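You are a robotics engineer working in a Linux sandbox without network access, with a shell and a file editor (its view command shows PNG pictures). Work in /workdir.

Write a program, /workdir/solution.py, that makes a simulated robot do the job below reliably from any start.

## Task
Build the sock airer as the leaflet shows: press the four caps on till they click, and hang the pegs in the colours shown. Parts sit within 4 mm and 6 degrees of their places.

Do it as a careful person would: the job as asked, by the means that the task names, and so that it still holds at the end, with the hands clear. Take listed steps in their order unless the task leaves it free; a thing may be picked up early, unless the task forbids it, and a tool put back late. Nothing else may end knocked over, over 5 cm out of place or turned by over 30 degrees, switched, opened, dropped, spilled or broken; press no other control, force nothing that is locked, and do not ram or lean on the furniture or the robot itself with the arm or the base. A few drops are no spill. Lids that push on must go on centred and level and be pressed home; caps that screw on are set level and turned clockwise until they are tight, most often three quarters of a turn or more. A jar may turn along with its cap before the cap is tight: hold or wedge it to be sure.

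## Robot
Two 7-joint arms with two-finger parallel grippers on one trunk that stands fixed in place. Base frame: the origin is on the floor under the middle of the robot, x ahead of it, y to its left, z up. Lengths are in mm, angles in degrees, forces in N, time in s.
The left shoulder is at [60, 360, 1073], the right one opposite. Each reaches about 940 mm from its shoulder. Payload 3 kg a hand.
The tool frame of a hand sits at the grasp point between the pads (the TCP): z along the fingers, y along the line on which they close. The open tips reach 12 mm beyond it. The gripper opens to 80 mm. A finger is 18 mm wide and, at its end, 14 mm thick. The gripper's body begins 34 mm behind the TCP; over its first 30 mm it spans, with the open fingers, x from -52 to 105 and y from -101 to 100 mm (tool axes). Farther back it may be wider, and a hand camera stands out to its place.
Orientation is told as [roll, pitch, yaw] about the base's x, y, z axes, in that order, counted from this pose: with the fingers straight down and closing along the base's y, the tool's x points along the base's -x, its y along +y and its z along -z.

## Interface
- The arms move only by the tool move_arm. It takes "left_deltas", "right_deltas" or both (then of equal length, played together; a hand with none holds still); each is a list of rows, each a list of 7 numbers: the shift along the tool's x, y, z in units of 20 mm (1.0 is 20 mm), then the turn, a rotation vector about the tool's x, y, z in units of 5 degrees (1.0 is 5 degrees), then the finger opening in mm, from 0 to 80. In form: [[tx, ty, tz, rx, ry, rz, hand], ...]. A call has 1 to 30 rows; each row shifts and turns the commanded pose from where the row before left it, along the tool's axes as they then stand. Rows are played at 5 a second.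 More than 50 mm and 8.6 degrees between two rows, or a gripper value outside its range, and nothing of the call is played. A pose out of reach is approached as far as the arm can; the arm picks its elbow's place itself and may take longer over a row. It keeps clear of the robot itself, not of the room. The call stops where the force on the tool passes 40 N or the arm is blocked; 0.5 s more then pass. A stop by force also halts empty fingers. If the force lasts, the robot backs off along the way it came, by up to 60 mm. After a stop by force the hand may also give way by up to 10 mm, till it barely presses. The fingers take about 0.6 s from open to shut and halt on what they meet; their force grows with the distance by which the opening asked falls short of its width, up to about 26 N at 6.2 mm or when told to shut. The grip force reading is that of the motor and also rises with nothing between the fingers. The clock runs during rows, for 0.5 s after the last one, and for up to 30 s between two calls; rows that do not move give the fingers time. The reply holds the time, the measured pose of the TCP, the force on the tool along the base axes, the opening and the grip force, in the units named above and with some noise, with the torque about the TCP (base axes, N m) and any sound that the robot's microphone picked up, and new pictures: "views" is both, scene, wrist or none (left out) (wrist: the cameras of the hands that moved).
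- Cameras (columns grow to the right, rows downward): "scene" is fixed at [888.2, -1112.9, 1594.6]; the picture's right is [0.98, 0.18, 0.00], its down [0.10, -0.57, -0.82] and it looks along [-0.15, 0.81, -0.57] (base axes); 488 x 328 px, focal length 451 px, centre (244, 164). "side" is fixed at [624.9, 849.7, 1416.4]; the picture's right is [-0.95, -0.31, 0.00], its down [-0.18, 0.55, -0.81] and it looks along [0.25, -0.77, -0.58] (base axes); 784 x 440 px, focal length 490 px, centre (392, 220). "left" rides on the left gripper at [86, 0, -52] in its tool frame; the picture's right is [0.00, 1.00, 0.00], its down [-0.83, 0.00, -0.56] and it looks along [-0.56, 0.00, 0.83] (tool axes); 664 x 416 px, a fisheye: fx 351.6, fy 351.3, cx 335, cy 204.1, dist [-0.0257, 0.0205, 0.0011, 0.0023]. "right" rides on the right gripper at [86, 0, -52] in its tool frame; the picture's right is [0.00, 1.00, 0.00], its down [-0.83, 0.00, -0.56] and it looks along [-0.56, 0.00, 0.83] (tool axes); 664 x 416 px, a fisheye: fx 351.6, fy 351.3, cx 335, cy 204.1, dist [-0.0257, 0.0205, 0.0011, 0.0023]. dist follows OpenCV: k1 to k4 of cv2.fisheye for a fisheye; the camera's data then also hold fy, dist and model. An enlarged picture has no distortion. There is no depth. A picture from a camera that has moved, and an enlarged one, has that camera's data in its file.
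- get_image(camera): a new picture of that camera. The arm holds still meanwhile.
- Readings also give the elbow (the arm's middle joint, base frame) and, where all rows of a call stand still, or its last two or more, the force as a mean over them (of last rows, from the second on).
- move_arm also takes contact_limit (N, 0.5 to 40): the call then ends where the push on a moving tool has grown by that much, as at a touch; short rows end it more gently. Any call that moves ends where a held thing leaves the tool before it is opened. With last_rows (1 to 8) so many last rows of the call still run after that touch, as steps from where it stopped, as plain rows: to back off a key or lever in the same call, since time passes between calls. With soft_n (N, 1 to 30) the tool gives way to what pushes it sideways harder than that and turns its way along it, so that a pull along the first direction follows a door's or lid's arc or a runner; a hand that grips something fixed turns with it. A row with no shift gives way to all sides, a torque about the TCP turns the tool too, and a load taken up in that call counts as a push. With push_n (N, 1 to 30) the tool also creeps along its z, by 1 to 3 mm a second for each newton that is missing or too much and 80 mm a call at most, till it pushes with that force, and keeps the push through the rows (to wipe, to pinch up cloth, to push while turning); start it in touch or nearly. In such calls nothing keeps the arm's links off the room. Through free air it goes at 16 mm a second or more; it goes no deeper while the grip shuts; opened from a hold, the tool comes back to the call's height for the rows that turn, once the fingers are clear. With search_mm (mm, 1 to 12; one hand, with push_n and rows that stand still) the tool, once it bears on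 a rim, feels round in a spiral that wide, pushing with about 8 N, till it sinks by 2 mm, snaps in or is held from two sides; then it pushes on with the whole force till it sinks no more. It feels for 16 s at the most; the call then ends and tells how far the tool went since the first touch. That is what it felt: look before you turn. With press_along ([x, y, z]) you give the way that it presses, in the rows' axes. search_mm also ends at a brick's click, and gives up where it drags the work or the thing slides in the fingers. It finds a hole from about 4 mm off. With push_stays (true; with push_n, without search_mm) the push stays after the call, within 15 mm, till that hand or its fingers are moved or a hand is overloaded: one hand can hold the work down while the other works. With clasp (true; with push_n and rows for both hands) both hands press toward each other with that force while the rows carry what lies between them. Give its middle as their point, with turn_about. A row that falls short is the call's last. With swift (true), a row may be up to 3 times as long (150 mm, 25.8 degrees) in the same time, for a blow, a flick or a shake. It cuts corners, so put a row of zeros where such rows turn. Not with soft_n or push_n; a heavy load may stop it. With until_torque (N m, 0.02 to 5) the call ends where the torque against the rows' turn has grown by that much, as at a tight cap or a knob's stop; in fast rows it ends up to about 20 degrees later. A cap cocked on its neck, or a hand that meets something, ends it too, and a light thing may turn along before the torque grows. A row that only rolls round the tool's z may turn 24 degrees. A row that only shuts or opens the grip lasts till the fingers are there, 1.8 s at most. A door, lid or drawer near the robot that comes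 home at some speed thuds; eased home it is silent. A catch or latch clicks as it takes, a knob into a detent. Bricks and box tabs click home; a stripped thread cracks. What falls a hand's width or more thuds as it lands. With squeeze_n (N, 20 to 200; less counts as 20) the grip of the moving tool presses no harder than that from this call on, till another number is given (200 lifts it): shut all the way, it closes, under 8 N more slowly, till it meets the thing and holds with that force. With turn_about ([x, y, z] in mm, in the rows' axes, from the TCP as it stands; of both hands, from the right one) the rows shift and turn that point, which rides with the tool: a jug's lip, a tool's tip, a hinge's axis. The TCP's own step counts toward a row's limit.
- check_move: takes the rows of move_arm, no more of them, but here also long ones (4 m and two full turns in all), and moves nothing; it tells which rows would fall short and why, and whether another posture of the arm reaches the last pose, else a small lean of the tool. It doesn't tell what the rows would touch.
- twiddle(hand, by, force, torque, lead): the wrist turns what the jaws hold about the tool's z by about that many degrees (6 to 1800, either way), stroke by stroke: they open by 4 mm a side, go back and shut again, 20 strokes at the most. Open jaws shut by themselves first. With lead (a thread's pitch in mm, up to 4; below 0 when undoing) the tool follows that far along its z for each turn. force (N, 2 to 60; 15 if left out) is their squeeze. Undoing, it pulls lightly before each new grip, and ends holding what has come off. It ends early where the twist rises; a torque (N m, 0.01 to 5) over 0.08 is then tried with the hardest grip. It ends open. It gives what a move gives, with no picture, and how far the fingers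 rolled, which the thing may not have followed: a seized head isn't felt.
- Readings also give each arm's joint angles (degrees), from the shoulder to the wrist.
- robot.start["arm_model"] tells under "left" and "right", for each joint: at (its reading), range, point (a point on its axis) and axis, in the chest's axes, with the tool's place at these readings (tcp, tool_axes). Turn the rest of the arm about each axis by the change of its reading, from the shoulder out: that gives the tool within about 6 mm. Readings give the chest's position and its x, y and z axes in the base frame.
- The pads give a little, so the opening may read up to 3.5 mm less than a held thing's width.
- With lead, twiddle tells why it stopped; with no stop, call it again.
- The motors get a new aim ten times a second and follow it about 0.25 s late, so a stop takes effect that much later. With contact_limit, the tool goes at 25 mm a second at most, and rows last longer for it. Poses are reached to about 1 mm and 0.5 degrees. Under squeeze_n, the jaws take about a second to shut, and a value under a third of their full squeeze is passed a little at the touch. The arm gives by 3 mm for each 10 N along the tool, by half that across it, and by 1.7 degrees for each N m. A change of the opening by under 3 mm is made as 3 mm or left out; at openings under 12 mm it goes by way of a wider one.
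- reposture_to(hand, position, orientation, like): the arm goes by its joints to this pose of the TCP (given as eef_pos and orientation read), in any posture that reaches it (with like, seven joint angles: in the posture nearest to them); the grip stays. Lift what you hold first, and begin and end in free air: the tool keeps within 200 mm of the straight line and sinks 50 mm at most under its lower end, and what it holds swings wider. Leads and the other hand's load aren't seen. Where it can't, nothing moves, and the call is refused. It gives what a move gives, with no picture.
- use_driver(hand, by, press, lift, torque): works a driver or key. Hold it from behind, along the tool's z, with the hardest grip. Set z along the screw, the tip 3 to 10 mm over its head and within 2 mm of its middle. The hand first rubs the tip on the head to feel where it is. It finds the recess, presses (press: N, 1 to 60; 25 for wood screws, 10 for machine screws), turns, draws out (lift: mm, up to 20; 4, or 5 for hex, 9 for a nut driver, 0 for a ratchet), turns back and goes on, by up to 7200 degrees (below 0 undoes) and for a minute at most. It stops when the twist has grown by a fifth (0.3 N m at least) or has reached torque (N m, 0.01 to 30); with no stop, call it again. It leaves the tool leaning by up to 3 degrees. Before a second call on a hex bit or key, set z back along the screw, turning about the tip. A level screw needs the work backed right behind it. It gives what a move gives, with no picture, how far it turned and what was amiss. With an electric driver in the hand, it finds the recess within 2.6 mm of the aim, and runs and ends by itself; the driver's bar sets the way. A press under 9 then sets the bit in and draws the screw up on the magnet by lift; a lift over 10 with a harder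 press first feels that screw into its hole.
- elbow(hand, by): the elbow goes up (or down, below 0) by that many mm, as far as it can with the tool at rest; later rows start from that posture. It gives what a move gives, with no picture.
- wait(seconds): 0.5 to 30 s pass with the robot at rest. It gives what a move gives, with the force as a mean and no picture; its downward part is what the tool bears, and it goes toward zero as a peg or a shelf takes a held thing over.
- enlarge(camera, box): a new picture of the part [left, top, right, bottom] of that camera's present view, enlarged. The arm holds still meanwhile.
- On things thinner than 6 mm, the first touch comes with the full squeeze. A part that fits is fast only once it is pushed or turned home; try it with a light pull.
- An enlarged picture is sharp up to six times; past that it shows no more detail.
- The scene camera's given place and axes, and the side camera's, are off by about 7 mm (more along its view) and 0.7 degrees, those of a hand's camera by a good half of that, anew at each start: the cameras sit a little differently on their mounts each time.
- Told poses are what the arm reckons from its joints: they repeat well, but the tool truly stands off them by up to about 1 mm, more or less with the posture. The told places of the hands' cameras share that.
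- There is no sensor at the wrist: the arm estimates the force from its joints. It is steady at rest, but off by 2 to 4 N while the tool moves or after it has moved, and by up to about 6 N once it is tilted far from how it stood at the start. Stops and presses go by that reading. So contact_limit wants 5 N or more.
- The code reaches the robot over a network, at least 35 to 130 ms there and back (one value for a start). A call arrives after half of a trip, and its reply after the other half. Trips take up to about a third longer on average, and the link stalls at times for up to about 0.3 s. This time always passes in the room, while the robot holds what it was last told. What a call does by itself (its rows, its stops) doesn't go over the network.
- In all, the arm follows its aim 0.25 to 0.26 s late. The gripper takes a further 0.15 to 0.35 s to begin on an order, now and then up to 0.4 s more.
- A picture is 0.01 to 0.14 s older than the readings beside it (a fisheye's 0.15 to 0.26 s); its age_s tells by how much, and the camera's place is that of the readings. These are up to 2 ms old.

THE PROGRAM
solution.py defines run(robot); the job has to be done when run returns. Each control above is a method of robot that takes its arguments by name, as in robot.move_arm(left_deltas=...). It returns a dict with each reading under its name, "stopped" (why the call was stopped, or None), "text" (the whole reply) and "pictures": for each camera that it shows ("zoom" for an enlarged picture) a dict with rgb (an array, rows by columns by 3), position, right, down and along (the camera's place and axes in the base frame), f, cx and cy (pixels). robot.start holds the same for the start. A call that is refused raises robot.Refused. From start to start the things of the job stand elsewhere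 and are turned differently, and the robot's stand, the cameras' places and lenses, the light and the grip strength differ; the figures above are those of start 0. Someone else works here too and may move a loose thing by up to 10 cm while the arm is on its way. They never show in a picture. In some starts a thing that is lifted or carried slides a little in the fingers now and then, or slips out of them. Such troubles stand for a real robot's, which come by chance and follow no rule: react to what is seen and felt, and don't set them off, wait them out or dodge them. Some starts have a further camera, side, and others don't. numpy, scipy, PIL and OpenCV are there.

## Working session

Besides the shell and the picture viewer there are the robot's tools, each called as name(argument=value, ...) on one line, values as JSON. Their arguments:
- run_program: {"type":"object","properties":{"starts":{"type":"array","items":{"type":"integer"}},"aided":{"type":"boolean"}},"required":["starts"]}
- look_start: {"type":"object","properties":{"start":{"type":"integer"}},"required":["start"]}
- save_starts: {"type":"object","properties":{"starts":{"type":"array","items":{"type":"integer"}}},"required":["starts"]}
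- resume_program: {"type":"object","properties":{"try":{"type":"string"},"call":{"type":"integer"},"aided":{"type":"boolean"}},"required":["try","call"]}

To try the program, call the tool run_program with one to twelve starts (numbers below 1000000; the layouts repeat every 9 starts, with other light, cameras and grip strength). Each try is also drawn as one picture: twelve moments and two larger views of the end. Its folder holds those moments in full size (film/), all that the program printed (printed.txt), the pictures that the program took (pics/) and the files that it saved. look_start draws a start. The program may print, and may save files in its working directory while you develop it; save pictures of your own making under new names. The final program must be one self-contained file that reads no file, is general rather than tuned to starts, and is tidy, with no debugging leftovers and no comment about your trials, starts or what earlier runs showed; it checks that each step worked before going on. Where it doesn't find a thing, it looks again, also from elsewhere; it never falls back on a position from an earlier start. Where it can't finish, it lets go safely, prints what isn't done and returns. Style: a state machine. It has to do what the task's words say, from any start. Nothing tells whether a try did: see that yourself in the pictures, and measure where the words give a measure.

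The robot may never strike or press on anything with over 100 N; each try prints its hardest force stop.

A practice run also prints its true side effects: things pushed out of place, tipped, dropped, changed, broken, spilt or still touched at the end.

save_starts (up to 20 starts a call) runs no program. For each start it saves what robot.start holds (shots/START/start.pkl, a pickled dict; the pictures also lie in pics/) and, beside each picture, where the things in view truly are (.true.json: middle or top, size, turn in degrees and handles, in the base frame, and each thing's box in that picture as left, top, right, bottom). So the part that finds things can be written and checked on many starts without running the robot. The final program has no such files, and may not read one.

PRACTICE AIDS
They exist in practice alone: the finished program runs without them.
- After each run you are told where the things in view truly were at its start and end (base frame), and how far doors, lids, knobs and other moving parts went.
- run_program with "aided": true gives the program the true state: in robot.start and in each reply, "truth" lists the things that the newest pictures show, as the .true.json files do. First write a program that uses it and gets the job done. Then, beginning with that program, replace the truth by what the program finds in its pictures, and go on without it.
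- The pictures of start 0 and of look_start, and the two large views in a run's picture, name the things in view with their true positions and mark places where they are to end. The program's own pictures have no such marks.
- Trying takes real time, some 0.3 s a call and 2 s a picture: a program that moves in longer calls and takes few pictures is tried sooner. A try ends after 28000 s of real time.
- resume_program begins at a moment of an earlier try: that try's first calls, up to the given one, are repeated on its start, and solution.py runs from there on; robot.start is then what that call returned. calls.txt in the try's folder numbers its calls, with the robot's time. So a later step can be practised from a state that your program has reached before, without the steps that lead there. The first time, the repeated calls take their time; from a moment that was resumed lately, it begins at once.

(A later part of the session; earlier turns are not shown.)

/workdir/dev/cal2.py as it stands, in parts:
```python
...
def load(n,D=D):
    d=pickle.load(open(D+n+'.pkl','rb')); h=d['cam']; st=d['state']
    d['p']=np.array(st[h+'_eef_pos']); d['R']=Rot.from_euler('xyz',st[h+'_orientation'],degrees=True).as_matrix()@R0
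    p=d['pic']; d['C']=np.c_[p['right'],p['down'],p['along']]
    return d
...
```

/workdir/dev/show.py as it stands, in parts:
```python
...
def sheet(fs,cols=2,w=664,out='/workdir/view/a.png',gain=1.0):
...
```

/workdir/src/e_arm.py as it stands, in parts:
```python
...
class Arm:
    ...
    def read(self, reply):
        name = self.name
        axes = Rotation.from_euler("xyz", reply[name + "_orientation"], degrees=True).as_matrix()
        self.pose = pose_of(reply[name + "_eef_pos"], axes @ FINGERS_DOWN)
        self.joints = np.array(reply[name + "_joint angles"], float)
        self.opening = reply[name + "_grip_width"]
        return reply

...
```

```bash
cd /workdir; cat src/h_planning.py; cat dev/ld.py dev/vt.py dev/d1.py dev/p1.py dev/show.py
```

```text
# --------------------------------------------------------------------------
# Choosing grasps, ways and viewpoints
# --------------------------------------------------------------------------

TIP_GAP = 1.8        # between the finger tips and what a part rests on
BACK_OFF = 45.0      # the hand comes and goes this far along its fingers
LIFT = {"leg": 35.0, "rail": 30.0, "bar": 30.0, "cap": 30.0, "peg": 42.0}
SINK = {"leg": SOCKET_TOP - TRAY_FLOOR, "rail": LEG_LENGTH - LEG_SHOULDER, "bar": LEG_LENGTH - LEG_SHOULDER - SLAT,
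        "cap": LEG_LENGTH - LEG_SHOULDER - 2 * SLAT, "peg": PEG_NECK}
HOVER = 6.0          # a part is lined up this far above the mouth of its seat
UNFIT = -1e3


def tip_reach(lean):
    """How high the TCP must be above a surface when the fingers lean by that much."""
    return TIP * abs(np.cos(np.radians(lean))) + FINGER_HALF * abs(np.sin(np.radians(lean))) + TIP_GAP


@dataclass
class Grasp:
    pose: np.ndarray     # the tool in the part's frame
    cost: float


def leaning(lean, camera_high=True):
    """Tool axes that come down from the +x side, closing along y."""
    return hand_axes(0, lean) if camera_high else hand_axes(180, -lean)


def slat_grasps():
    return [Grasp(pose_of((offset, 0, tip_reach(lean) - SLAT / 2), hand_axes(0, lean)),
                  0.008 * lean ** 2 + 0.15 * abs(offset) + 2.0 * (lean < 0))
            for lean in (-30, -15, 0, 10, 20, 30, 40) for offset in (-25, 0, 25)]


def leg_grasps():
    return [Grasp(pose_of((tip_reach(90 - lean) - 8, 0, height), leaning(lean, camera_high)),
                  0.04 * abs(height - 100) + 0.03 * abs(lean - 65) + camera_high)
            for lean in (55, 65, 75, 90, 100, 110, 120) for height in (60, 85, 100, 115)
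            for camera_high in (False, True)]


def knob_grasps(bottom, top):
    """Grasps on a cap or a peg's head, which may stand, lie or be upside down."""
    grasps = []
    for lean, camera_high in itertools.product((0, 10, 20, 30, 40, 50, 60, 90, 120, 135, 180), (True, False)):
        out = tip_reach(90 - lean) - 10 if 45 <= lean <= 135 else 0
        height = bottom + tip_reach(lean) if lean < 90 else top - tip_reach(lean) if lean > 90 else (bottom + top) / 2
        steep = min(lean, 180 - lean)
        if camera_high or steep:
            grasps.append(Grasp(pose_of((out, 0, height), leaning(lean, camera_high)),
                                0.002 * steep ** 2 + 2.0 * (not camera_high)))
    return grasps


GRASPS = {"leg": leg_grasps(), "rail": slat_grasps(), "bar": slat_grasps(),
          "cap": knob_grasps(0, CAP_HEIGHT), "peg": knob_grasps(PEG_NECK, PEG_LENGTH)}


def twists(kind, pose):
    """The turns of a part about its own z that change nothing, and leave a way in from its +x side."""
    if kind in ("rail", "bar"):
        angles = (0, 180)
    elif abs(pose[2, 2]) < 0.7:
        angles = (0,)
    else:
        angles = range(0, 360, 90 if kind == "leg" else 15)
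    return [pose_of(axes=turn(UP, angle)) for angle in angles]


def spread(tools, points):
    return points @ tools[..., :3, :3].swapaxes(-1, -2) + tools[..., None, :3, 3]


def ball_room(centres, radii, obstacles):
    """The least gap between any of the balls and the obstacles or the table."""
    return (np.minimum(obstacles.distance(centres), centres[..., 2] - TABLE) - radii).min(-1)


def hand_balls(opening, held=None):
    """The hand and what it holds, with some air round the palm."""
    items = [finger_balls(opening), PALM_BALLS + (0, 0, 0, 3)]
    return np.vstack(items if held is None else items + [balls(held, 0)])


def hand_room(tools, opening, obstacles, held=None):
    bulk = hand_balls(opening, held)
    return ball_room(spread(tools, bulk[:, :3]), bulk[:, 3], obstacles)


def arm_room(arm, joints, obstacles):
    return ball_room(arm.kinematics.arm_balls(joints), arm.kinematics.link_balls[:, 3] + 5, obstacles)


def rate(arm, tools, opening, obstacles, rise):
    """Marks for working at these tool poses (UNFIT where the arm cannot), and the postures there."""
    tools = np.asarray(tools)
    marks, postures = np.full(len(tools), UNFIT), np.zeros((len(tools), 7))
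    wrists = spread(tools, np.array([[0, 0, -210.0]]))[:, 0]
    keep = np.flatnonzero((np.linalg.norm(wrists - arm.kinematics.shoulder, axis=1) < 790) & (tools[:, 2, 2] < 0.05))
    keep = keep[hand_room(tools[keep], opening, obstacles) > -0.5]
    if not len(keep):
        return marks, postures
    at = tools[keep]
    eased, above = at.copy(), at.copy()
    eased[:, 2, 3] += 6
    above[:, 2, 3] += rise
    stages = np.stack([at, above, at @ pose_of(-BACK_OFF * UP)])
    joints, margins = arm.kinematics.solve(at)
    more, further = arm.kinematics.solve(stages[1:].reshape(-1, 4, 4), np.tile(joints, (2, 1)), 12)
    margins = np.minimum(margins, further.reshape(2, -1).min(0))
    room = hand_room(np.concatenate([eased[None], stages[1:], (eased + stages[2])[None] / 2]), opening, obstacles).min(0)
    room = np.minimum(room, arm_room(arm, joints, obstacles))
    good = (margins > 0) & (room > 0.3)
    marks[keep] = np.where(good, 4 * np.sqrt(np.clip(margins, 0, 16)) + 6 * np.sqrt(np.clip(room, 0, 7)), UNFIT)
    postures[keep] = joints
    return marks, postures


def travel(a, b):
    """Roughly how long the arm needs between postures, in seconds."""
    return (np.abs(a - b) / (40, 40, 60, 40, 70, 50, 45)).max(-1)


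@dataclass
class Holds:
    """The ways of one arm to hold a part at one pose, by grasp and twist."""
    twists: list
    marks: np.ndarray
    postures: np.ndarray
    openings: np.ndarray

    def best(self):
        return self.marks.max(1)


def holds_at(arm, kind, pose, grasps, obstacles, rise):
    turns = twists(kind, pose)
    tools = pose @ np.array(turns) @ np.array([grasp.pose for grasp in grasps])[:, None]
    width = SHAPES[kind].width
    marks, postures = rate(arm, tools.reshape(-1, 4, 4), width + 12, obstacles, rise)
    openings = np.full(len(marks), width + 12)
    if marks.max() < 27:
        tight, tight_postures = rate(arm, tools.reshape(-1, 4, 4), width + 5, obstacles, rise)
        better = tight - 5 > marks
        marks[better], postures[better], openings[better] = tight[better] - 5, tight_postures[better], width + 5
    size = tools.shape[:2]
    return Holds(turns, marks.reshape(size), postures.reshape(*size, 7), openings.reshape(size))


@dataclass
class Transfer:
    """A part's way from where it lies to its seat (with a job) or to a spot on the table."""
    mark: float
    arm: Arm
    part: Part
    grasp: np.ndarray
    first_twist: np.ndarray
    last_twist: np.ndarray
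    first_opening: float
    last_opening: float
    job: Job = None
    spot: np.ndarray = None


def best_transfer(arm, part, grasps, first, last, costs):
    """The best grasp that suits both ends, or None."""
    marks = first.marks[:, :, None] + last.marks[:, None, :] - np.asarray(costs)[:, None, None]
    marks -= travel(first.postures[:, :, None], last.postures[:, None, :])
    marks -= 0.5 * travel(first.postures, arm.joints)[:, :, None]
    g, a, b = np.unravel_index(np.argmax(marks), marks.shape)
    if marks[g, a, b] < UNFIT / 2:
        return None
    return Transfer(marks[g, a, b], arm, part, grasps[g].pose, first.twists[a], last.twists[b],
                    first.openings[g, a], last.openings[g, b])


def seat_costs(kind, grasps):
    """A leg has to be held so that the camera sees its foot."""
    return [grasp.cost + (1e4 if kind == "leg" and grasp.pose[2, 0] > 0 else 0) for grasp in grasps]


def top(transfers):
    return max(filter(None, transfers), key=lambda transfer: transfer.mark, default=None)


class Planner:
    def __init__(self, scene, arms):
        self.scene, self.arms = scene, arms

    def picks(self, arm, part):
        obstacles = Boxes(self.scene.boxes(part))
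        return holds_at(arm, part.kind, part.pose, GRASPS[part.kind], obstacles, LIFT[part.kind])

    def seats(self, arm, job, base=None):
        obstacles = Boxes(self.scene.boxes() if base is None else [])
        return holds_at(arm, job.kind, self.scene.goal(job, base), GRASPS[job.kind], obstacles,
                        SINK[job.kind] + HOVER + 10)

    def direct(self, job, parts):
        """The best way to bring one of these parts straight to the job's seat."""
        grasps, found = GRASPS[job.kind], []
        for arm in self.arms:
            last = self.seats(arm, job)
            if last.best().max() > UNFIT:
                found += [best_transfer(arm, part, grasps, self.picks(arm, part), last, seat_costs(job.kind, grasps))
                          for part in parts]
        transfer = top(found)
        if transfer:
            transfer.job = job
        return transfer

    def spots(self, part, resting, obstacles, near):
        """Free places on the table for a part, the roomy and near ones first."""
        yaws = (0,) if part.kind in ("cap", "peg") and abs(resting[2, 2]) > 0.9 else range(0, 360, 30)
        yaws = [yaw for yaw in yaws if yaw < 180 or part.kind not in ("rail", "bar")]
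        places = grid(np.arange(630, 880, 35), np.arange(-595, 600, 35), yaws)
        poses = np.array([flat_pose(x, y, TABLE, yaw) @ resting for x, y, yaw in places])
        skins = spread(poses, part.shape.skin[:: 1 + len(part.shape.skin) // 40])
        room = np.minimum(self.scene.ground[cells_of(skins)].min(1), obstacles.distance(skins).min(1))
        costs = np.linalg.norm(places[:, :2] - near[:2], axis=1) / 80 - np.minimum(room, 45) / 6
        order = [k for k in np.argsort(costs) if room[k] > 14]
        return poses[order], costs[order]

    def relay(self, job, parts, keep_out=(), base=None):
        """The best way to lay one of these parts down where it can be taken on to the job's seat."""
        kind, grasps = job.kind, GRASPS[job.kind]
        costs = np.array([grasp.cost for grasp in grasps])
        onward = {arm: self.seats(arm, job, base).best() - seat_costs(kind, grasps) for arm in self.arms}
        firsts = [(arm, part, self.picks(arm, part)) for arm in self.arms for part in parts]
        firsts.sort(key=lambda item: -(item[2].best() - costs).max())
        for arm, part, first in firsts[:3]:
            for resting in [RESTING[kind][k] for k in ((1,) if kind == "peg" else (0, 1) if kind == "cap" else (0,))]:
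                obstacles = Boxes(self.scene.boxes(part) + list(keep_out))
                transfer = self.by_way_of(arm, part, first, resting, obstacles, onward)
                if transfer:
                    return transfer
        return None

    def best_at_spots(self, arm, kind, spots, marks, obstacles):
        """For each spot, the best total of the arm's better grasps, which come with these marks."""
        chosen = [g for g in np.argsort(-marks)[:8] if marks[g] > UNFIT / 2]
        if not chosen:
            return np.full(len(spots), UNFIT)
        turns = np.array(twists(kind, spots[0]))
        tools = spots[:, None, None] @ turns[:: 1 + len(turns) // 8, None] @ np.array([GRASPS[kind][g].pose for g in chosen])
        there, _ = rate(arm, tools.reshape(-1, 4, 4), SHAPES[kind].width + 12, obstacles, LIFT[kind])
        return (there.reshape(tools.shape[:3]) + marks[chosen]).max((1, 2))

    def by_way_of(self, arm, part, first, resting, obstacles, onward):
        kind, grasps = part.kind, GRASPS[part.kind]
        costs = np.array([grasp.cost for grasp in grasps])
        marks = first.best() - costs
        if marks.max() < UNFIT / 2:
            return None
        spots, spot_costs = self.spots(part, resting, obstacles, part.centre)
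        totals = np.full(len(spots), UNFIT)
        perfect = marks.max() + max(later.max() for later in onward.values()) + 60
        for start in range(0, min(len(spots), 600), 50):
            batch = slice(start, start + 50)
            totals[batch] = self.best_at_spots(arm, kind, spots[batch], marks, obstacles)
            if totals[batch].max() > UNFIT / 2:
                totals[batch] += np.max([self.best_at_spots(other, kind, spots[batch], later, obstacles)
                                         for other, later in onward.items()], axis=0)
            if totals.max() > perfect - 2 - start / 25:
                break
        if not len(spots) or totals.max() < UNFIT / 2:
            return None
        spot = spots[np.argmax(totals - spot_costs)]
        transfer = best_transfer(arm, part, grasps, first, holds_at(arm, kind, spot, grasps, obstacles, LIFT[kind]), costs)
        if transfer:
            transfer.spot = spot
        return transfer
import glob,sys
def source(upto='zzz'):
    return ''.join(open(f).read() for f in sorted(glob.glob('/workdir/src/*.py')) if f.split('/')[-1]<upto)
if __name__=='__main__':
    s=source()
    for extra in sys.argv[1:]: s+='\n\n'+open(extra).read()
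    open('/workdir/solution.py','w').write(s)
import ld,pickle,sys
exec(ld.source())
from show import sheet
np.set_printoptions(precision=2,suppress=True,linewidth=200)
def told(p): return pose_of(p['position'],Rotation.from_matrix(np.c_[p['right'],p['down'],p['along']]).as_matrix())
def epose(e): return pose_of(e[:3],Rotation.from_rotvec(np.radians(e[3:6])).as_matrix())
def loadv(f,e=np.zeros(6),tone=(.2,-.25,4.3)):
    d=pickle.load(open(f,'rb')); h=d['cam']; st=d['state']
    tool=pose_of(st[h+'_eef_pos'],Rotation.from_euler('xyz',st[h+'_orientation'],degrees=True).as_matrix()@FINGERS_DOWN)
    cam=told(d['pic']); cam[:3,3]=place(tool,(86,0,-52))
    if isinstance(e,np.ndarray) and e.ndim==1:
        M=pose_of((86,0,-52),np.array([[0,1,0],[-.827,0,-.562],[-.562,0,.827]]).T); e=M@epose(e)@inverse(M)
    v=View(d['pic'],tool@e@inverse(tool)@cam,np.array(tone),placed_boxes(tool,hand_boxes(st[h+'_grip_width']))); v.tool=tool; v.state=st; v.opening=st[h+'_grip_width']
    return v
def draw(v,shape,pose,im=None,blockers=(),col=None,k=1):
    if im is None: im=cv2.resize(np.clip(255*(v.rgb[...,::-1]/255*1.3)**.8,0,255).astype(np.uint8),None,fx=k,fy=k,interpolation=cv2.INTER_CUBIC)
    P,n,c=edge_points(v,shape,pose,Boxes(v.hand+list(blockers)))
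    for u,cc in zip(v.pixels(place(pose,P)),c): cv2.circle(im,tuple((((u+.5)*k-.5)*16).round().astype(int).tolist()),14,col or ((0,255,255) if cc else (0,0,255)),-1,cv2.LINE_AA,4)
    return im
FLAT=(10,10,.01,.01,.01,5)
exec(open('vt.py').read())
import json,time,glob
class FakeRobot:
    def __init__(s,st): s.start=st
def views_of(k):
    st=pickle.load(open('/workdir/shots/%d/start.pkl'%k,'rb')); V=[]
    for h in('left','right'):
        a=Arm(FakeRobot(st),h); a.calibrate([(a.picture,a.opening)]); v=a.view_of(a.picture)
        P=np.c_[grid(np.arange(600,960,8),np.arange(-550,550,8)),np.zeros(45*138)+TABLE]; px=v.pixels(P); ok=v.frames(px)&~Boxes(v.hand).hide(v.eye,P,2)
        t=tones(v.sample(px[ok])); m=np.median(t,0)
        for _ in range(3): m=np.median(t[np.linalg.norm(t[:,:2]-m[:2],axis=1)<.15],0)
        v.table_tone=m; V.append(v)
    T={}
    for f in glob.glob('/workdir/shots/%d/pics/*.true.json'%k):
        for t in json.load(open(f))['things']: T[tuple(t['centre'])]=t
    return V,list(T.values())
if __name__=='__main__':
  ims=[]
  for k in map(int,sys.argv[1:]):
    V,T=views_of(k); t0=time.time(); M=TableMap(V); F=[]
    for kind,n in(('base',1),('leg',4),('rail',2),('bar',2),('cap',4)): F+=M.find(kind,KIT_COLOURS[kind],n)
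    for c in PEG_COLOURS: F+=M.find('peg',c,2)
    K=distinct(F); print('start',k,'%.1fs'%(time.time()-t0),len(F))
    o=[]
    for p,f in sorted(K,key=lambda i:i[0].kind):
        d=min((np.linalg.norm(np.array(t['centre'])-p.centre) for t in T if p.kind in t['name'].split()[-1]),default=99)
        o.append('%s%s %.2f/%.2f/%d %s'%(p.kind,'' if p.upright or p.kind=='leg' else '*',*f,'%.1f'%d if d<20 else p.centre[:2].round()))
    print(' | '.join(o))
    for v in V:
        im=None
        for p,f in K: im=draw(v,p.shape,p.pose,im,k=2)
        ims.append(im)
  sheet(ims,2,1000)
exec(open('d1.py').read().split("if __name__")[0])
st=pickle.load(open('/workdir/shots/0/start.pkl','rb'))
arms=[Arm(FakeRobot(st),h) for h in('left','right')]
COL={'far':('purple','purple','blue','blue'),'near':('red','red','yellow','yellow')}
def lean_of(g): return angle_between(g.pose[:3,2],-UP)
if __name__=='__main__':
  for site in eval(sys.argv[1]):
    S=Scene(); S.base=Part('base','teal',flat_pose(*site[:2],TABLE,site[2])); S.jobs=leaflet_jobs(COL); P=Planner(S,arms); o=[]; t=time.time()
    for j in S.jobs:
        G=GRASPS[j.kind]; w=[]
        for a in arms:
            m=P.seats(a,j).best()-seat_costs(j.kind,G); g=np.argmax(m)
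            if m[g]>-100: w.append('%s%d@%d'%(a.name[0],m[g],lean_of(G[g])))
        o.append(j.kind[0]+':'+','.join(w))
        j.part=Part(j.kind,j.colour,S.goal(j))
    print(site,'%.1fs'%(time.time()-t),' '.join(o))
import sys,pickle,cv2,numpy as np
def load(f):
    if f.endswith('.pkl'): return pickle.load(open(f,'rb'))['pic']['rgb'][...,::-1].copy()
    return cv2.imread(f)
def sheet(fs,cols=2,w=664,out='/workdir/view/a.png',gain=1.0):
    ims=[load(f) if isinstance(f,str) else f for f in fs]
    ims=[cv2.resize(i,(w,int(i.shape[0]*w/i.shape[1])),interpolation=cv2.INTER_AREA if i.shape[1]>w else cv2.INTER_CUBIC) for i in ims]
    rows=[]
    for k in range(0,len(ims),cols):
        r=ims[k:k+cols]; h=max(i.shape[0] for i in r)
        r=[np.vstack([i,np.zeros((h-i.shape[0],w,3),np.uint8)]) for i in r]
        r+=[np.zeros((h,w,3),np.uint8)]*(cols-len(r))
        rows.append(np.hstack(r))
    cv2.imwrite(out,np.clip(np.vstack(rows)*gain,0,255).astype(np.uint8))
if __name__=='__main__':
    sheet(sys.argv[3:],int(sys.argv[1]),int(sys.argv[2]))
```

View /workdir/start0/pics/000_side.png

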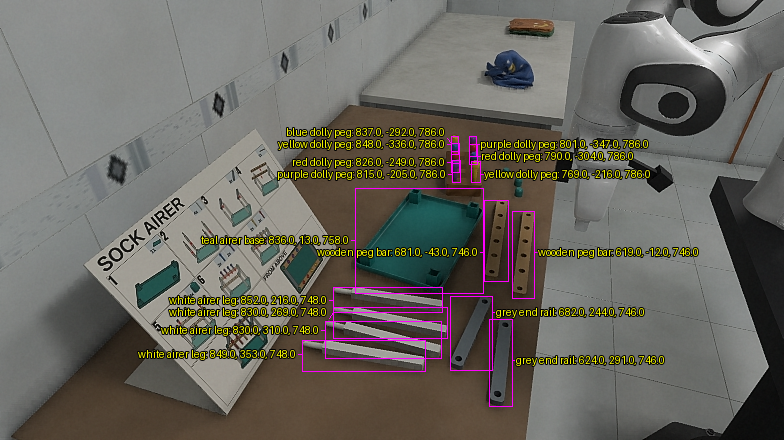

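```bash
cd /workdir; ls runs/* | head -120; cat dev/e6.py; cat dev/xlib.py; cat dev/e5.py
```

```text
runs/002_start0:
calls.txt
film
film.png
pics
printed.txt
solution.py

runs/003_start0:
base0.pkl
calls.txt
caps0.pkl
film
film.png
hand_scene.pkl
hand_side.pkl
leaf0.pkl
leaf1.pkl
legs0.pkl
legs1.pkl
pics
printed.txt
rails0.pkl
solution.py

runs/004_start0:
calls.txt
film
film.png
pics
printed.txt
rim0.pkl
rim1.pkl
solution.py

runs/005_start0:
bar0.pkl
cal0.pkl
cal1.pkl
cal10.pkl
cal11.pkl
cal12.pkl
cal2.pkl
cal3.pkl
cal4.pkl
cal5.pkl
cal6.pkl
cal7.pkl
cal8.pkl
cal9.pkl
calls.txt
cap0.pkl
film
film.png
fing0.pkl
fing40.pkl
fing80.pkl
foot0.pkl
peg0.pkl
peg1.pkl
pics
pin0.pkl
printed.txt
rail0.pkl
sock0.pkl
sock1.pkl
solution.py

runs/006_start0:
barheld.pkl
calls.txt
film
film.png
hook.pkl
legheld.pkl
legover.pkl
legover2.pkl
pics
printed.txt
scene1.pkl
side1.pkl
solution.py

runs/007_start0:
calls.txt
film
film.png
pics
printed.txt
solution.py
import pickle,time
def run(robot):
    out={'start':robot.start}
    for name in('left','right'):
        arm=Arm(robot,name); s=arm.side
        for k,(x,z,lean,g) in enumerate(((620,1030,-15,80),(640,1060,15,30))):
            arm.asked=g
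            arm.go(pose_of((x,s*230,z),hand_axes(0,-lean)),rest=2)
            p=arm.snap(); out[name,k]=dict(pic=p,pose=arm.pose,opening=arm.opening,joints=arm.joints)
            print(name,arm.pose[:3,3],arm.pose[:3,2].round(2),arm.joints,arm.opening,p['age_s'])
    out['truth']=robot.get_image(camera='scene').get('truth')
    pickle.dump(out,open('survey.pkl','wb'))
import numpy as np, cv2, pickle, time
from scipy.spatial.transform import Rotation as Rot
np.set_printoptions(precision=2,suppress=True,linewidth=200)
R0=np.diag([-1.,1.,-1.])
def rot(ax,deg): return Rot.from_rotvec(np.radians(deg)*np.array({'x':(1,0,0),'y':(0,1,0),'z':(0,0,1)}[ax],float)).as_matrix()
def ori(yaw=0,tilt=0,roll=0):
    """azimuth, lean of the fingers towards the azimuth, roll about tool z"""
    return rot('z',yaw)@rot('y',-tilt)@R0@rot('z',roll)
def rpy(R): return Rot.from_matrix(R@R0.T).as_euler('xyz',degrees=True)
class X:
    def __init__(s,robot):
        s.r=robot; s.last=dict(robot.start); s.grip={h:s.last[h+'_grip_width'] for h in('left','right')}; s.n=0; s.log=[]; s.cmd={h:s.pose(h) for h in('left','right')}
    def take(s,r):
        s.last.update(r); return r
    def pose(s,h):
        return np.array(s.last[h+'_eef_pos'],float),Rot.from_euler('xyz',s.last[h+'_orientation'],degrees=True).as_matrix()@R0
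    def rows(s,h,p,R,g,step=40,turn=7.5):
        p0,Ra=s.cmd[h]; p=np.array(p,float)
        rv=Rot.from_matrix(Ra.T@R).as_rotvec()
        n=int(max(1,np.ceil(np.linalg.norm(p-p0)/step),np.ceil(np.degrees(np.linalg.norm(rv))/turn)))
        out=[]
        for i in range(n):
            Ri=Ra@Rot.from_rotvec(rv*i/n).as_matrix()
            out.append([*(Ri.T@(p-p0)/n/20),*(np.degrees(rv)/n/5),g])
        return [[float(v) for v in r] for r in out]
    def go(s,h,p=None,R=None,g=None,step=40,turn=7.5,still=0,quiet=False,**kw):
        p0,Ra=s.cmd[h]
        p=p0 if p is None else np.array(p,float); R=Ra if R is None else R
        if g is not None: s.grip[h]=float(g)
        rows=s.rows(h,p,R,s.grip[h],step,turn)+[[0.]*6+[s.grip[h]]]*still
        while rows:
            r=s.take(s.r.move_arm(**{h+'_deltas':rows[:30]},**kw)); rows=rows[30:]
            if r['stopped']: break
        p1,R1=s.pose(h)
        s.cmd[h]=(p1,R1) if r['stopped'] or 'push_n' in kw or 'soft_n' in kw else (p,R)
        if not quiet: print('%s t=%.1f'%(h,r['time']),p1,'err',p1-p,'%.2f deg'%np.degrees(Rot.from_matrix(R1.T@R).magnitude()),'F',r[h+'_ft_force'],'w',r[h+'_grip_width'],'q',np.round(r[h+'_joint angles']).astype(int),'STOP '+str(r['stopped']) if r['stopped'] else '')
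        return r
    def pic(s,cam,name=None):
        r=s.take(s.r.get_image(camera=cam)); p=r['pictures'][cam]; s.keep(name,p,r,cam); return p
    def zoom(s,cam,box,name=None):
        r=s.take(s.r.enlarge(camera=cam,box=[int(v) for v in box])); p=r['pictures']['zoom']; s.keep(name,p,r,cam); return p
    def keep(s,name,p,r,cam):
        if name: pickle.dump(dict(pic=p,cam=cam,state={k:v for k,v in s.last.items() if k not in('pictures','arm_model')}),open(name+'.pkl','wb'))
    def truth(s,name): return [t for t in s.last['truth'] if name in t['name']]
def project(p,P):
    d=np.atleast_2d(np.array(P,float))-p['position']
    x,y,z=d@p['right'],d@p['down'],d@p['along']
    if p.get('model')=='fisheye':
        r=np.hypot(x,y)+1e-9; th=np.arctan2(r,z); k=p['dist']
        td=th*(1+k[0]*th**2+k[1]*th**4+k[2]*th**6+k[3]*th**8)
        return np.c_[p['cx']+p['f']*td*x/r,p['cy']+p['fy']*td*y/r]
    return np.c_[p['cx']+p['f']*x/z,p['cy']+p['f']*y/z]
def boxof(p,P,m=0):
    uv=project(p,P); h,w=p['rgb'].shape[:2]
    return [max(0,uv[:,0].min()-m),max(0,uv[:,1].min()-m),min(w,uv[:,0].max()+m),min(h,uv[:,1].max()+m)]
def cube(c,r): return [np.array(c)+[a*r,b*r,d*r] for a in(-1,1) for b in(-1,1) for d in(-1,1)]
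def cam(x,h):
    p,R=x.pose(h); q=dict(x.r.start['pictures'].get(h) or dict(f=351.6,fy=351.3,cx=335,cy=204.1,dist=[-0.0257,0.0205,0.0011,0.0023],model='fisheye',rgb=np.zeros((416,664,3)))); q['position']=p+R@[86,0,-52]; q['right']=R@[0,1,0]; q['down']=R@[-.827,0,-.562]; q['along']=R@[-.562,0,.827]; return q
def fine(x,h,p,R,**kw):
    x.cmd[h]=x.pose(h); r=x.go(h,p,R,**kw); x.cmd[h]=x.pose(h); return r
def touch(x,h,d,lim=6,step=3):
    p,R=x.pose(h); r=fine(x,h,p+d,R,step=step,contact_limit=lim,quiet=True)
    r=x.take(x.r.wait(seconds=.5)); print('touch',x.pose(h)[0],r[h+'_ft_force']); return x.pose(h)[0]
def tr(x,n,c='scene'):
    x.pic(c); T=x.truth(n); print([(t['centre'],t['yaw'],t['tilt'],t['foot_top_z']) for t in T]); return T
def run(robot):
    x=X(robot)
    G=lambda h,p,R,**k: fine(x,h,p,R,quiet=True,**k)
    G('left',[520,420,1000],ori(0,0))
    def probe(h,xy,R,g):
        G(h,[*xy,800],R,g=g); G(h,[*xy,760],R,step=20); G(h,[*xy,758],R,still=1)
        F0=np.array(x.take(robot.wait(seconds=.5))[h+'_ft_force']); o=[]
        for k in range(11):
            x.go(h,x.cmd[h][0]-[0,0,.8],quiet=True,still=2)
            o.append((x.pose(h)[0][2],x.last[h+'_ft_force'][2]-F0[2]))
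            if o[-1][1]>7: break
        p=x.pic(h); P,R=x.pose(h)
        print(h,xy,g,'tilt %.0f'%np.degrees(np.arccos(-R[2,2])),'off',p['position']-P-R@[86,0,-52],' '.join('%.1f/%.1f'%a for a in o[-5:]))
        G(h,[*xy,830],R)
    G('right',[620,-540,900],ori(0,0))
    for xy,R,g in [((620,-540),ori(0,0),30),((780,-520),ori(0,0),30),((620,-540),ori(0,0,-170),30),((620,-540),ori(0,0),0),((700,-540),ori(0,15),30),((700,-540),ori(0,30),30),((700,-540),ori(0,45),30)]: probe('right',xy,R,g)
    G('right',[500,-500,1000],ori(0,0))
    for xy,R,g in [((620,480),ori(0,0),30),((780,500),ori(0,0),30),((620,480),ori(0,0,170),30),((700,480),ori(0,30),30)]: probe('left',xy,R,g)
    print(x.last['text'])
```

```bash
cd /workdir; find . -name "survey.pkl" | head; ls pics; tail -c 700 solution.py; cat runs/007_start0/printed.txt | tail -20; cat runs/006_start0/printed.txt | tail -40; cat dev/e4.py
```

```text
6):
            self.mount_error = inverse(best.pose)
        return best.good(0.6)


import pickle,time
def run(robot):
    out={'start':robot.start}
    for name in('left','right'):
        arm=Arm(robot,name); s=arm.side
        for k,(x,z,lean,g) in enumerate(((620,1030,-15,80),(640,1060,15,30))):
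            arm.asked=g
            arm.go(pose_of((x,s*230,z),hand_axes(0,-lean)),rest=2)
            p=arm.snap(); out[name,k]=dict(pic=p,pose=arm.pose,opening=arm.opening,joints=arm.joints)
            print(name,arm.pose[:3,3],arm.pose[:3,2].round(2),arm.joints,arm.opening,p['age_s'])
    out['truth']=robot.get_image(camera='scene').get('truth')
    pickle.dump(out,open('survey.pkl','wb'))
left_eef_pos: [699.6, 480.5, 825.4]
left_orientation: [0.2, -30.1, 0.2]
left_ft_force: [1.8, 2.0, -1.4]
left_torque: [-0.17, 0.05, -0.18]
left_grip_width: 29.4
left_gripper_force: 0.1
left_joint angles: [-17.1, 35.6, 12.7, 118.1, 47.4, -4.5, -56.6]
left_elbow: [304.0, 416.0, 1283.1]
right_eef_pos: [499.8, -500.3, 998.6]
right_orientation: [0.0, -0.5, 0.0]
right_ft_force: [-0.1, -0.1, 0.3]
right_torque: [-0.15, -0.19, 0.02]
right_grip_width: 30.1
right_gripper_force: 0.0
right_joint angles: [-32.9, -9.7, 15.0, 141.0, 3.5, 48.0, -20.4]
right_elbow: [92.9, -355.9, 1397.9]
left joints allow a turn about the tool's z of: [250.0, -200.0]
chest position: [0.3, 0.4, 1073.0]
chest axes: [[1.0, 0.0001, -0.0003], [-0.0001, 1.0, -0.0001], [0.0003, 0.0001, 1.0]]
stops so far: 1, the hardest at 40 N
touch [ 620.6 -520.2  752.4] [-0.9, 0.6, 0.4]
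right t=14.3 [619.3 -12.3 752.4] err [ 0.3 -0.3  1.4] 0.20 deg F [0.1, -2.4, 3.7] w 42.2 q [ 17  48  16  99 -20  36 -48] 
right t=15.3 [618.9 -12.1 752.5] err [-0.4  0.2  0.1] 0.10 deg F [-0.1, -1.9, 0.6] w 32.6 q [ 17  48  16  98 -20  36 -48] STOP stopped in row 1 (right hand): the force on the tool passed its limit at 40 N (the readings are from after the stop); the commanded pose is now the measured one
right t=23.3 [ 720.8 -590.3  752.3] err [ 0.8 -0.3  0.8] 0.36 deg F [-0.3, -1.1, 3.3] w 0.0 q [-16  53  -3  87   4  40 -22] 
right t=32.4 [681.  -42.5 752.4] err [0.  0.5 1.4] 0.30 deg F [-1.8, -0.2, 4.3] w 42.6 q [ 13  54  16  87 -20  42 -56] 
right t=34.2 [681.  -42.2 752.4] err [0.  0.3 0. ] 0.17 deg F [0.1, -0.2, 3.6] w 25.3 q [ 13  54  16  88 -20  41 -56] 
right t=41.2 [ 719.8 -529.3  752. ] err [-0.2  0.7  0.5] 0.10 deg F [0.2, -0.7, 1.1] w 25.3 q [-12  50  -2  93   3  37 -16] 
[([619.0, -12.0, 746.0], -88.0, 0, [740.0, 752.0]), ([719.0, -530.0, 746.0], 180.0, 0, [740.0, 752.0])]
right t=50.6 [766.1  21.1 806.3] err [-0.42 -0.43  0.3 ] 0.30 deg F [0.0, -1.2, 0.1] w 80.0 q [  16   62   20   68  -44   42 -119] 
touch [767.3  21.3 760.7] [0.6, -0.6, 0.5]
right t=56.7 [767.3  21.1 762.7] err [ 0.  -0.2  0. ] 0.10 deg F [0.4, -0.6, -0.7] w 80.0 q [  18   68   18   64  -44   40 -118] 
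right t=58.1 [738.7  24.6 764.9] err [ 1.18 -0.36  2.2 ] 0.51 deg F [4.9, 0.4, 1.5] w 80.0 q [  18   62   17   74  -47   36 -112] 
right t=61.9 [589.3  -4.7 762.1] err [-0.7  0.3 -0.6] 0.41 deg F [5.9, 1.6, 3.1] w 80.0 q [ 21  42  11 110 -61  19 -95] 
[([674.0, 3.0, 758.0], -91.0, 0, [740.0, 776.0])]
left t=70.6 [823.3 351.1 832.9] err [-0.84  0.71  0.9 ] 0.29 deg F [0.7, 0.1, -2.5] w 30.4 q [ 6 51 -6 80  5 40  4] 
left t=72.5 [825.2 350.2 753.6] err [ 1.06 -0.19  1.6 ] 0.22 deg F [-0.2, 0.1, 4.7] w 30.4 q [ 5 60 -5 75  5 34  5] 
left t=74.3 [825.5 350.3 753.6] err [0.3 0.1 0. ] 0.14 deg F [1.1, 0.2, 3.5] w 15.4 q [ 5 60 -5 75  5 34  5] 
left t=76.0 [824.  349.2 799. ] err [-0.14 -1.19 -3.  ] 0.14 deg F [2.6, 2.0, -0.5] w 15.4 q [ 5 55 -6 79  5 37  5] 
left t=79.2 [700.6 545.  803.1] err [0.6 0.  1.1] 0.32 deg F [1.3, 1.6, -1.3] w 15.4 q [ -37   46   22   96   -8   45 -105] 
left t=80.6 [700.1 545.2 753.4] err [0.1 0.2 0.9] 0.35 deg F [1.5, 0.3, 2.4] w 15.4 q [ -35   51   20   94  -10   41 -105] 
left t=82.4 [700.5 545.5 753.4] err [0.4 0.3 0. ] 0.14 deg F [0.6, 0.0, 4.2] w 36.2 q [ -35   51   20   94  -10   41 -105] 
left t=83.3 [699.6 545.4 805.8] err [-0.4  0.4 -2.2] 0.39 deg F [2.3, 1.1, -1.3] w 36.5 q [ -37   45   21   96   -8   45 -105] 
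[([852.0, 216.0, 748.0], -84.0, 90, [740.0, 756.0]), ([830.0, 269.0, 748.0], -87.0, 90, [740.0, 756.0]), ([830.0, 310.0, 748.0], -90.0, 90, [740.0, 756.0]), ([700.0, 521.0, 748.0], 180.0, 90, [740.0, 756.0])]
left t=85.4 [700.3 535.4 804.1] err [ 0.3 -0.6  0.6] 0.33 deg F [1.0, 1.0, -2.2] w 36.5 q [ -6  41  -6 102 -43  40 -66] 
left t=86.8 [699.7 536.5 755. ] err [-0.3  0.5  1.5] 0.22 deg F [0.3, 2.5, 2.2] w 36.5 q [ -6  48  -6  99 -44  37 -64] 
left t=88.8 [700.1 536.1 755.3] err [ 0.4 -0.4  0.3] 0.10 deg F [1.4, 1.2, 1.8] w 15.4 q [ -6  48  -6  99 -44  37 -63] 
left t=90.2 [699.2 535.8 901.5] err [-0.8 -0.2 -2. ] 0.40 deg F [1.0, 0.2, -1.9] w 15.4 q [ -7  31  -4 104 -39  48 -72] 
left t=93.2 [680.  400.3 999.9] err [ 0.   0.3 -0.1] 0.47 deg F [3.7, 4.7, 0.4] w 15.4 q [ -43   32   29   98   43   78 -124] 
[([852.0, 216.0, 748.0], -84.0, 90, [740.0, 756.0]), ([830.0, 269.0, 748.0], -87.0, 90, [740.0, 756.0]), ([830.0, 310.0, 748.0], -90.0, 90, [740.0, 756.0]), ([680.0, 392.0, 1015.0], 180.0, 0, [909.0, 1121.0])]
left t=95.9 [ 701.2   99.5 1000.2] err [ 1.2 -0.5  0.2] 0.41 deg F [0.4, 2.6, 0.6] w 15.4 q [ -21   34   39  101   52   52 -114] 
left t=97.9 [ 743.6 -120.4  906.1] err [-0.25  0.34  0.1 ] 0.36 deg F [1.0, 2.2, -0.2] w 15.4 q [   7   63   35   66   42   40 -102] 
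left t=99.3 [ 744.1 -121.2  873.5] err [ 0.25 -0.46 -0.5 ] 0.37 deg F [1.2, 2.4, 1.4] w 15.4 q [   8   67   34   64   41   40 -103] 
[([852.0, 216.0, 748.0], -84.0, 90, [740.0, 756.0]), ([830.0, 269.0, 748.0], -87.0, 90, [740.0, 756.0]), ([830.0, 310.0, 748.0], -90.0, 90, [740.0, 756.0]), ([744.0, -129.0, 888.0], 179.0, 1, [782.0, 994.0])]
touch [ 744.8 -120.5  837.4] [0.6, 3.5, 0.5]
left t=106.5 [ 743.7 -120.7  837.5] err [-1.  -0.1  0. ] 0.11 deg F [0.9, 3.5, -0.5] w 40.3 q [   9   71   34   62   41   39 -105] 
left t=108.2 [745.4 -52.9 877.7] err [ 0.55 -1.26 -0.16] 0.00 deg F [1.4, 1.1, 0.7] w 40.3 q [  -1   61   36   75   43   41 -108] 
[([852.0, 216.0, 748.0], -84.0, 90, [740.0, 756.0]), ([830.0, 269.0, 748.0], -87.0, 90, [740.0, 756.0]), ([830.0, 310.0, 748.0], -90.0, 90, [740.0, 756.0]), ([744.0, -127.0, 852.0], 179.0, 0, [746.0, 958.0])]
[([674.0, 2.0, 758.0], -91.0, 0, [740.0, 776.0])]
def run(robot):
    x=X(robot); T=robot.start['truth']
    G=lambda h,p,R,**k: fine(x,h,p,R,**k)
    G('left',[520,420,1000],ori(0,0),quiet=True)
    h='right'
    G(h,[620,-520,775],ori(0,0),g=0,quiet=True); touch(x,h,[0,0,-35])
    G(h,[620,-520,850],ori(0,0),g=45,quiet=True)
    for k,b in enumerate([t for t in T if 'bar' in t['name']]):
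        c=np.array(b['centre']); R=ori(b['yaw']+180,0)
        G(h,c+[0,0,100],R,g=42,quiet=True); G(h,c+[0,0,5],R,step=20); x.go(h,g=0,still=3)
        G(h,c+[0,0,60],R,quiet=True)
        if k==0: x.pic(h,'barheld')
        G(h,[620,-300,900],ori(60,0),quiet=True)
        d=np.array([720,-590+60*k,751.5]); G(h,d+[0,0,50],ori(0,0),quiet=True); G(h,d,ori(0,0),step=15); x.go(h,g=42,still=3,quiet=True); G(h,d+[0,0,150],ori(0,0),quiet=True)
    tr(x,'bar')
    c=np.array([836,13,746.]); Rb=rot('z',-7)
    R=ori(-7,20,-180)
    G(h,[650,-200,900],ori(0,0,-90),g=80,quiet=True)
    G(h,c+Rb@[-70,0,60],R); p=touch(x,h,[0,0,-60])
    G(h,p+[0,0,2],R)
    G(h,p+[0,0,2]+Rb@[-30,0,0],R,step=8)
    G(h,[670-80,-5,p[2]+2],ori(0,20,-180),step=10)
    x.pic(h,'hook')
    G(h,[670-70,-5,p[2]+2],ori(0,20,-180),step=10,quiet=True)
    G(h,[600,-5,900],ori(0,20,-180),quiet=True)
    G(h,[500,-400,1000],ori(0,20,-180),quiet=True)
    B=tr(x,'base')[0]
    h='left'
    L=[t for t in T if 'leg' in t['name']][3]; c=np.array(L['centre']); az=L['yaw']+90; u=rot('z',az)@[1,0,0]
    R=ori(az,10); g=c-u*25+[0,0,4]
    G(h,g+[0,0,80],R,g=30); G(h,g,R,step=20); x.go(h,g=0,still=3); G(h,g+[0,0,50],R)
    s=np.array([700,520,748.]); R2=ori(-90,10); u=np.array([0,-1,0.])
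    G(h,s-u*25+[0,0,54],R2); G(h,s-u*25+[0,0,4.5],R2,step=15); x.go(h,g=36,still=3); G(h,s-u*25+[0,0,60],R2)
    tr(x,'leg')
    R3=ori(-90,-30); g=s-u*16+[0,0,5.5]
    G(h,g+[0,0,50],R3); G(h,g,R3,step=15); x.go(h,g=0,still=3); G(h,g+[0,0,150],R3)
    R4=ori(-90,60)
    G(h,[680,400,1000],R4); x.pic(h,'legheld'); tr(x,'leg')
    sk=np.array(B['centre'])+rot('z',B['yaw'])@[128,72,0]; R4=ori(B['yaw'],60)
    # tcp is 90 above the foot and 5.5 behind the axis
    t=np.array([sk[0],sk[1],776+90.])-rot('z',B['yaw'])@[5.5,0,0]
    G(h,[700,100,1000],R4); G(h,t+[0,0,40],R4); G(h,t+[0,0,8],R4,step=10); x.pic(h,'legover'); x.zoom(h,[235,0,435,200],'legover2'); x.pic('side','side1'); x.pic('scene','scene1'); tr(x,'leg')
    touch(x,h,[0,0,-45],8)
    x.go(h,g=40,still=3); p,R=x.pose(h); G(h,p-R[:,2]*80,R); tr(x,'leg'); tr(x,'base')
```

```bash
cd /workdir; python3 dev/ld.py dev/e6.py
```

```text
(no output)
```

run_program(starts=[1,2,3], aided=true)

```text
start 1: the program ran to its end; ended at 9 s after 9 calls; force stops 0; side effects: none; picture: runs/009_start1/film.png
truly, at the start (base frame, mm): teal airer base middle [848.0, 16.0, 758.0], turned -102.0 degrees; white airer leg middle [843.0, 221.0, 748.0], turned -87.0 degrees; white airer leg middle [830.0, 260.0, 748.0], turned -90.0 degrees; white airer leg middle [818.0, 305.0, 748.0], turned -86.0 degrees; white airer leg middle [825.0, 387.0, 748.0], turned -95.0 degrees; grey end rail middle [625.0, 284.0, 746.0], turned -2.0 degrees; wooden peg bar middle [640.0, -95.0, 746.0], turned -93.0 degrees; grey end rail middle [678.0, 301.0, 746.0], turned 0.0 degrees; wooden peg bar middle [687.0, 0.0, 746.0], turned -90.0 degrees; red dolly peg middle [875.0, -291.0, 786.0], turned -104.0 degrees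; red dolly peg middle [818.0, -323.0, 786.0], turned -104.0 degrees; yellow dolly peg middle [839.0, -236.0, 786.0], turned -104.0 degrees; yellow dolly peg middle [854.0, -378.0, 786.0], turned -104.0 degrees; purple dolly peg middle [807.0, -367.0, 786.0], turned -104.0 degrees; purple dolly peg middle [886.0, -247.0, 786.0], turned -104.0 degrees; blue dolly peg middle [864.0, -335.0, 786.0], turned -104.0 degrees
truly, at the end (base frame, mm): teal airer base middle [848.0, 16.0, 758.0], turned -102.0 degrees; white airer leg middle [843.0, 221.0, 748.0], turned -87.0 degrees; white airer leg middle [830.0, 260.0, 748.0], turned -90.0 degrees; white airer leg middle [818.0, 305.0, 748.0], turned -86.0 degrees; white airer leg middle [825.0, 387.0, 748.0], turned -95.0 degrees; grey end rail middle [625.0, 284.0, 746.0], turned -2.0 degrees; wooden peg bar middle [640.0, -95.0, 746.0], turned -93.0 degrees; grey end rail middle [678.0, 301.0, 746.0], turned 0.0 degrees; wooden peg bar middle [687.0, 0.0, 746.0], turned -90.0 degrees; red dolly peg middle [875.0, -291.0, 786.0], turned -104.0 degrees; red dolly peg middle [818.0, -323.0, 786.0], turned -104.0 degrees; yellow dolly peg middle [839.0, -236.0, 786.0], turned -104.0 degrees; yellow dolly peg middle [854.0, -378.0, 786.0], turned -104.0 degrees; purple dolly peg middle [807.0, -367.0, 786.0], turned -104.0 degrees; purple dolly peg middle [886.0, -247.0, 786.0], turned -104.0 degrees; blue dolly peg middle [864.0, -335.0, 786.0], turned -104.0 degrees
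left [ 619.5  230.5 1029.9] [-0.26  0.   -0.97] [1.190e+01 1.530e+01 1.000e-01 1.021e+02 3.100e+00 7.730e+01 1.110e+01] 80.1 0.21
left [ 640.2  229.3 1060.3] [ 0.26 -0.   -0.97] [ 1.340e+01  2.000e+00 -1.000e-01  1.221e+02 -5.000e+00  4.150e+01
  1.670e+01] 29.5 0.233
right [ 620.1 -229.5 1029.9] [-0.26  0.   -0.97] [  5.9  15.4   6.8 102.1   1.5  77.1  12.2] 80.1 0.206
right [ 640.  -230.7 1060.7] [ 0.26 -0.   -0.97] [  6.8   1.9   6.4 122.3  -5.5  41.3  16.8] 30.1 0.206

start 2: the program ran to its end; ended at 8 s after 9 calls; force stops 0; side effects: none; picture: runs/009_start2/film.png
truly, at the start (base frame, mm): teal airer base middle [852.0, -5.0, 758.0], turned -76.0 degrees; white airer leg middle [897.0, 195.0, 748.0], turned -89.0 degrees; white airer leg middle [872.0, 241.0, 748.0], turned -85.0 degrees; white airer leg middle [845.0, 289.0, 748.0], turned -93.0 degrees; white airer leg middle [840.0, 361.0, 748.0], turned -95.0 degrees; grey end rail middle [611.0, 296.0, 746.0], turned 6.0 degrees; wooden peg bar middle [636.0, -65.0, 746.0], turned -88.0 degrees; grey end rail middle [672.0, 313.0, 746.0], turned -7.0 degrees; wooden peg bar middle [688.0, 15.0, 746.0], turned -92.0 degrees; red dolly peg middle [829.0, -309.0, 786.0], turned -88.0 degrees; red dolly peg middle [783.0, -356.0, 786.0], turned -88.0 degrees; yellow dolly peg middle [780.0, -266.0, 786.0], turned -88.0 degrees; yellow dolly peg middle [833.0, -399.0, 786.0], turned -88.0 degrees; purple dolly peg middle [785.0, -401.0, 786.0], turned -88.0 degrees; purple dolly peg middle [827.0, -264.0, 786.0], turned -88.0 degrees; blue dolly peg middle [831.0, -354.0, 786.0], turned -88.0 degrees
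truly, at the end (base frame, mm): teal airer base middle [852.0, -5.0, 758.0], turned -76.0 degrees; white airer leg middle [897.0, 195.0, 748.0], turned -89.0 degrees; white airer leg middle [872.0, 241.0, 748.0], turned -85.0 degrees; white airer leg middle [845.0, 289.0, 748.0], turned -93.0 degrees; white airer leg middle [840.0, 361.0, 748.0], turned -95.0 degrees; grey end rail middle [611.0, 296.0, 746.0], turned 6.0 degrees; wooden peg bar middle [636.0, -65.0, 746.0], turned -88.0 degrees; grey end rail middle [672.0, 313.0, 746.0], turned -7.0 degrees; wooden peg bar middle [688.0, 15.0, 746.0], turned -92.0 degrees; red dolly peg middle [829.0, -309.0, 786.0], turned -88.0 degrees; red dolly peg middle [783.0, -356.0, 786.0], turned -88.0 degrees; yellow dolly peg middle [780.0, -266.0, 786.0], turned -88.0 degrees; yellow dolly peg middle [833.0, -399.0, 786.0], turned -88.0 degrees; purple dolly peg middle [785.0, -401.0, 786.0], turned -88.0 degrees; purple dolly peg middle [827.0, -264.0, 786.0], turned -88.0 degrees; blue dolly peg middle [831.0, -354.0, 786.0], turned -88.0 degrees
left [ 619.5  230.2 1029.9] [-0.26  0.   -0.97] [  9.2  15.4   3.1 102.1   2.4  77.4  11.8] 79.9 0.209
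left [ 640.1  230.  1060.3] [ 0.26 -0.   -0.97] [ 10.4   1.9   2.9 122.4  -5.2  41.   16.7] 30.0 0.217
right [ 619.8 -230.1 1029.8] [-0.26  0.   -0.97] [  6.7  15.4   5.9 102.1   1.7  77.2  12. ] 79.9 0.188
right [ 640.2 -229.9 1060.2] [ 0.26  0.   -0.97] [  7.7   2.    5.6 122.2  -5.3  41.4  17. ] 29.4 0.196

start 3: the program ran to its end; ended at 9 s after 9 calls; force stops 0; side effects: none; picture: runs/009_start3/film.png
truly, at the start (base frame, mm): teal airer base middle [829.0, -2.0, 758.0], turned -85.0 degrees; white airer leg middle [825.0, 223.0, 748.0], turned -93.0 degrees; white airer leg middle [830.0, 260.0, 748.0], turned -90.0 degrees; white airer leg middle [829.0, 313.0, 748.0], turned -88.0 degrees; white airer leg middle [816.0, 371.0, 748.0], turned -94.0 degrees; grey end rail middle [626.0, 325.0, 746.0], turned 1.0 degrees; wooden peg bar middle [635.0, 42.0, 746.0], turned -89.0 degrees; grey end rail middle [667.0, 307.0, 746.0], turned 1.0 degrees; wooden peg bar middle [688.0, -51.0, 746.0], turned -89.0 degrees; red dolly peg middle [846.0, -318.0, 786.0], turned -61.0 degrees; red dolly peg middle [826.0, -381.0, 786.0], turned -61.0 degrees; yellow dolly peg middle [783.0, -302.0, 786.0], turned -61.0 degrees; yellow dolly peg middle [889.0, -397.0, 786.0], turned -61.0 degrees; purple dolly peg middle [847.0, -420.0, 786.0], turned -61.0 degrees; purple dolly peg middle [825.0, -279.0, 786.0], turned -61.0 degrees; blue dolly peg middle [868.0, -358.0, 786.0], turned -61.0 degrees
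truly, at the end (base frame, mm): teal airer base middle [829.0, -2.0, 758.0], turned -85.0 degrees; white airer leg middle [825.0, 223.0, 748.0], turned -93.0 degrees; white airer leg middle [830.0, 260.0, 748.0], turned -90.0 degrees; white airer leg middle [829.0, 313.0, 748.0], turned -88.0 degrees; white airer leg middle [816.0, 371.0, 748.0], turned -94.0 degrees; grey end rail middle [626.0, 325.0, 746.0], turned 1.0 degrees; wooden peg bar middle [635.0, 42.0, 746.0], turned -89.0 degrees; grey end rail middle [667.0, 307.0, 746.0], turned 1.0 degrees; wooden peg bar middle [688.0, -51.0, 746.0], turned -89.0 degrees; red dolly peg middle [846.0, -318.0, 786.0], turned -61.0 degrees; red dolly peg middle [826.0, -381.0, 786.0], turned -61.0 degrees; yellow dolly peg middle [783.0, -302.0, 786.0], turned -61.0 degrees; yellow dolly peg middle [889.0, -397.0, 786.0], turned -61.0 degrees; purple dolly peg middle [847.0, -420.0, 786.0], turned -61.0 degrees; purple dolly peg middle [825.0, -279.0, 786.0], turned -61.0 degrees; blue dolly peg middle [868.0, -358.0, 786.0], turned -61.0 degrees
left [ 620.6  230.  1030. ] [-0.26  0.   -0.97] [  7.8  15.4   4.8 102.1   1.8  77.1  11.9] 80.1 0.205
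left [ 639.   230.2 1059.8] [ 0.25 -0.   -0.97] [  8.7   1.9   4.5 122.2  -4.9  41.6  16.6] 29.6 0.216
right [ 619.8 -230.4 1029.6] [-0.26 -0.   -0.97] [  6.3  15.3   6.3 102.3   1.6  77.   12. ] 80.1 0.229
right [ 640.  -229.9 1059.9] [ 0.26  0.   -0.97] [  7.4   2.    5.9 122.1  -5.3  41.5  17. ] 29.6 0.217
```

```bash
cd /workdir; ls runs
```

```text
002_start0
003_start0
004_start0
005_start0
006_start0
007_start0
009_start1
009_start2
009_start3
```

```bash
cd /workdir/dev; cat > s1.py <<'E'
exec(open('vt.py').read())
ims=[]
for k in (1,2,3):
    d=pickle.load(open('/workdir/runs/009_start%d/survey.pkl'%k,'rb'))
    for h in('left','right'):
        for j in (0,1): ims.append(d[h,j]['pic']['rgb'][::-1,::-1,::-1].copy())
sheet(ims,4,500,gain=1.3)
E
python3 s1.py
```

```text
(no output)
```

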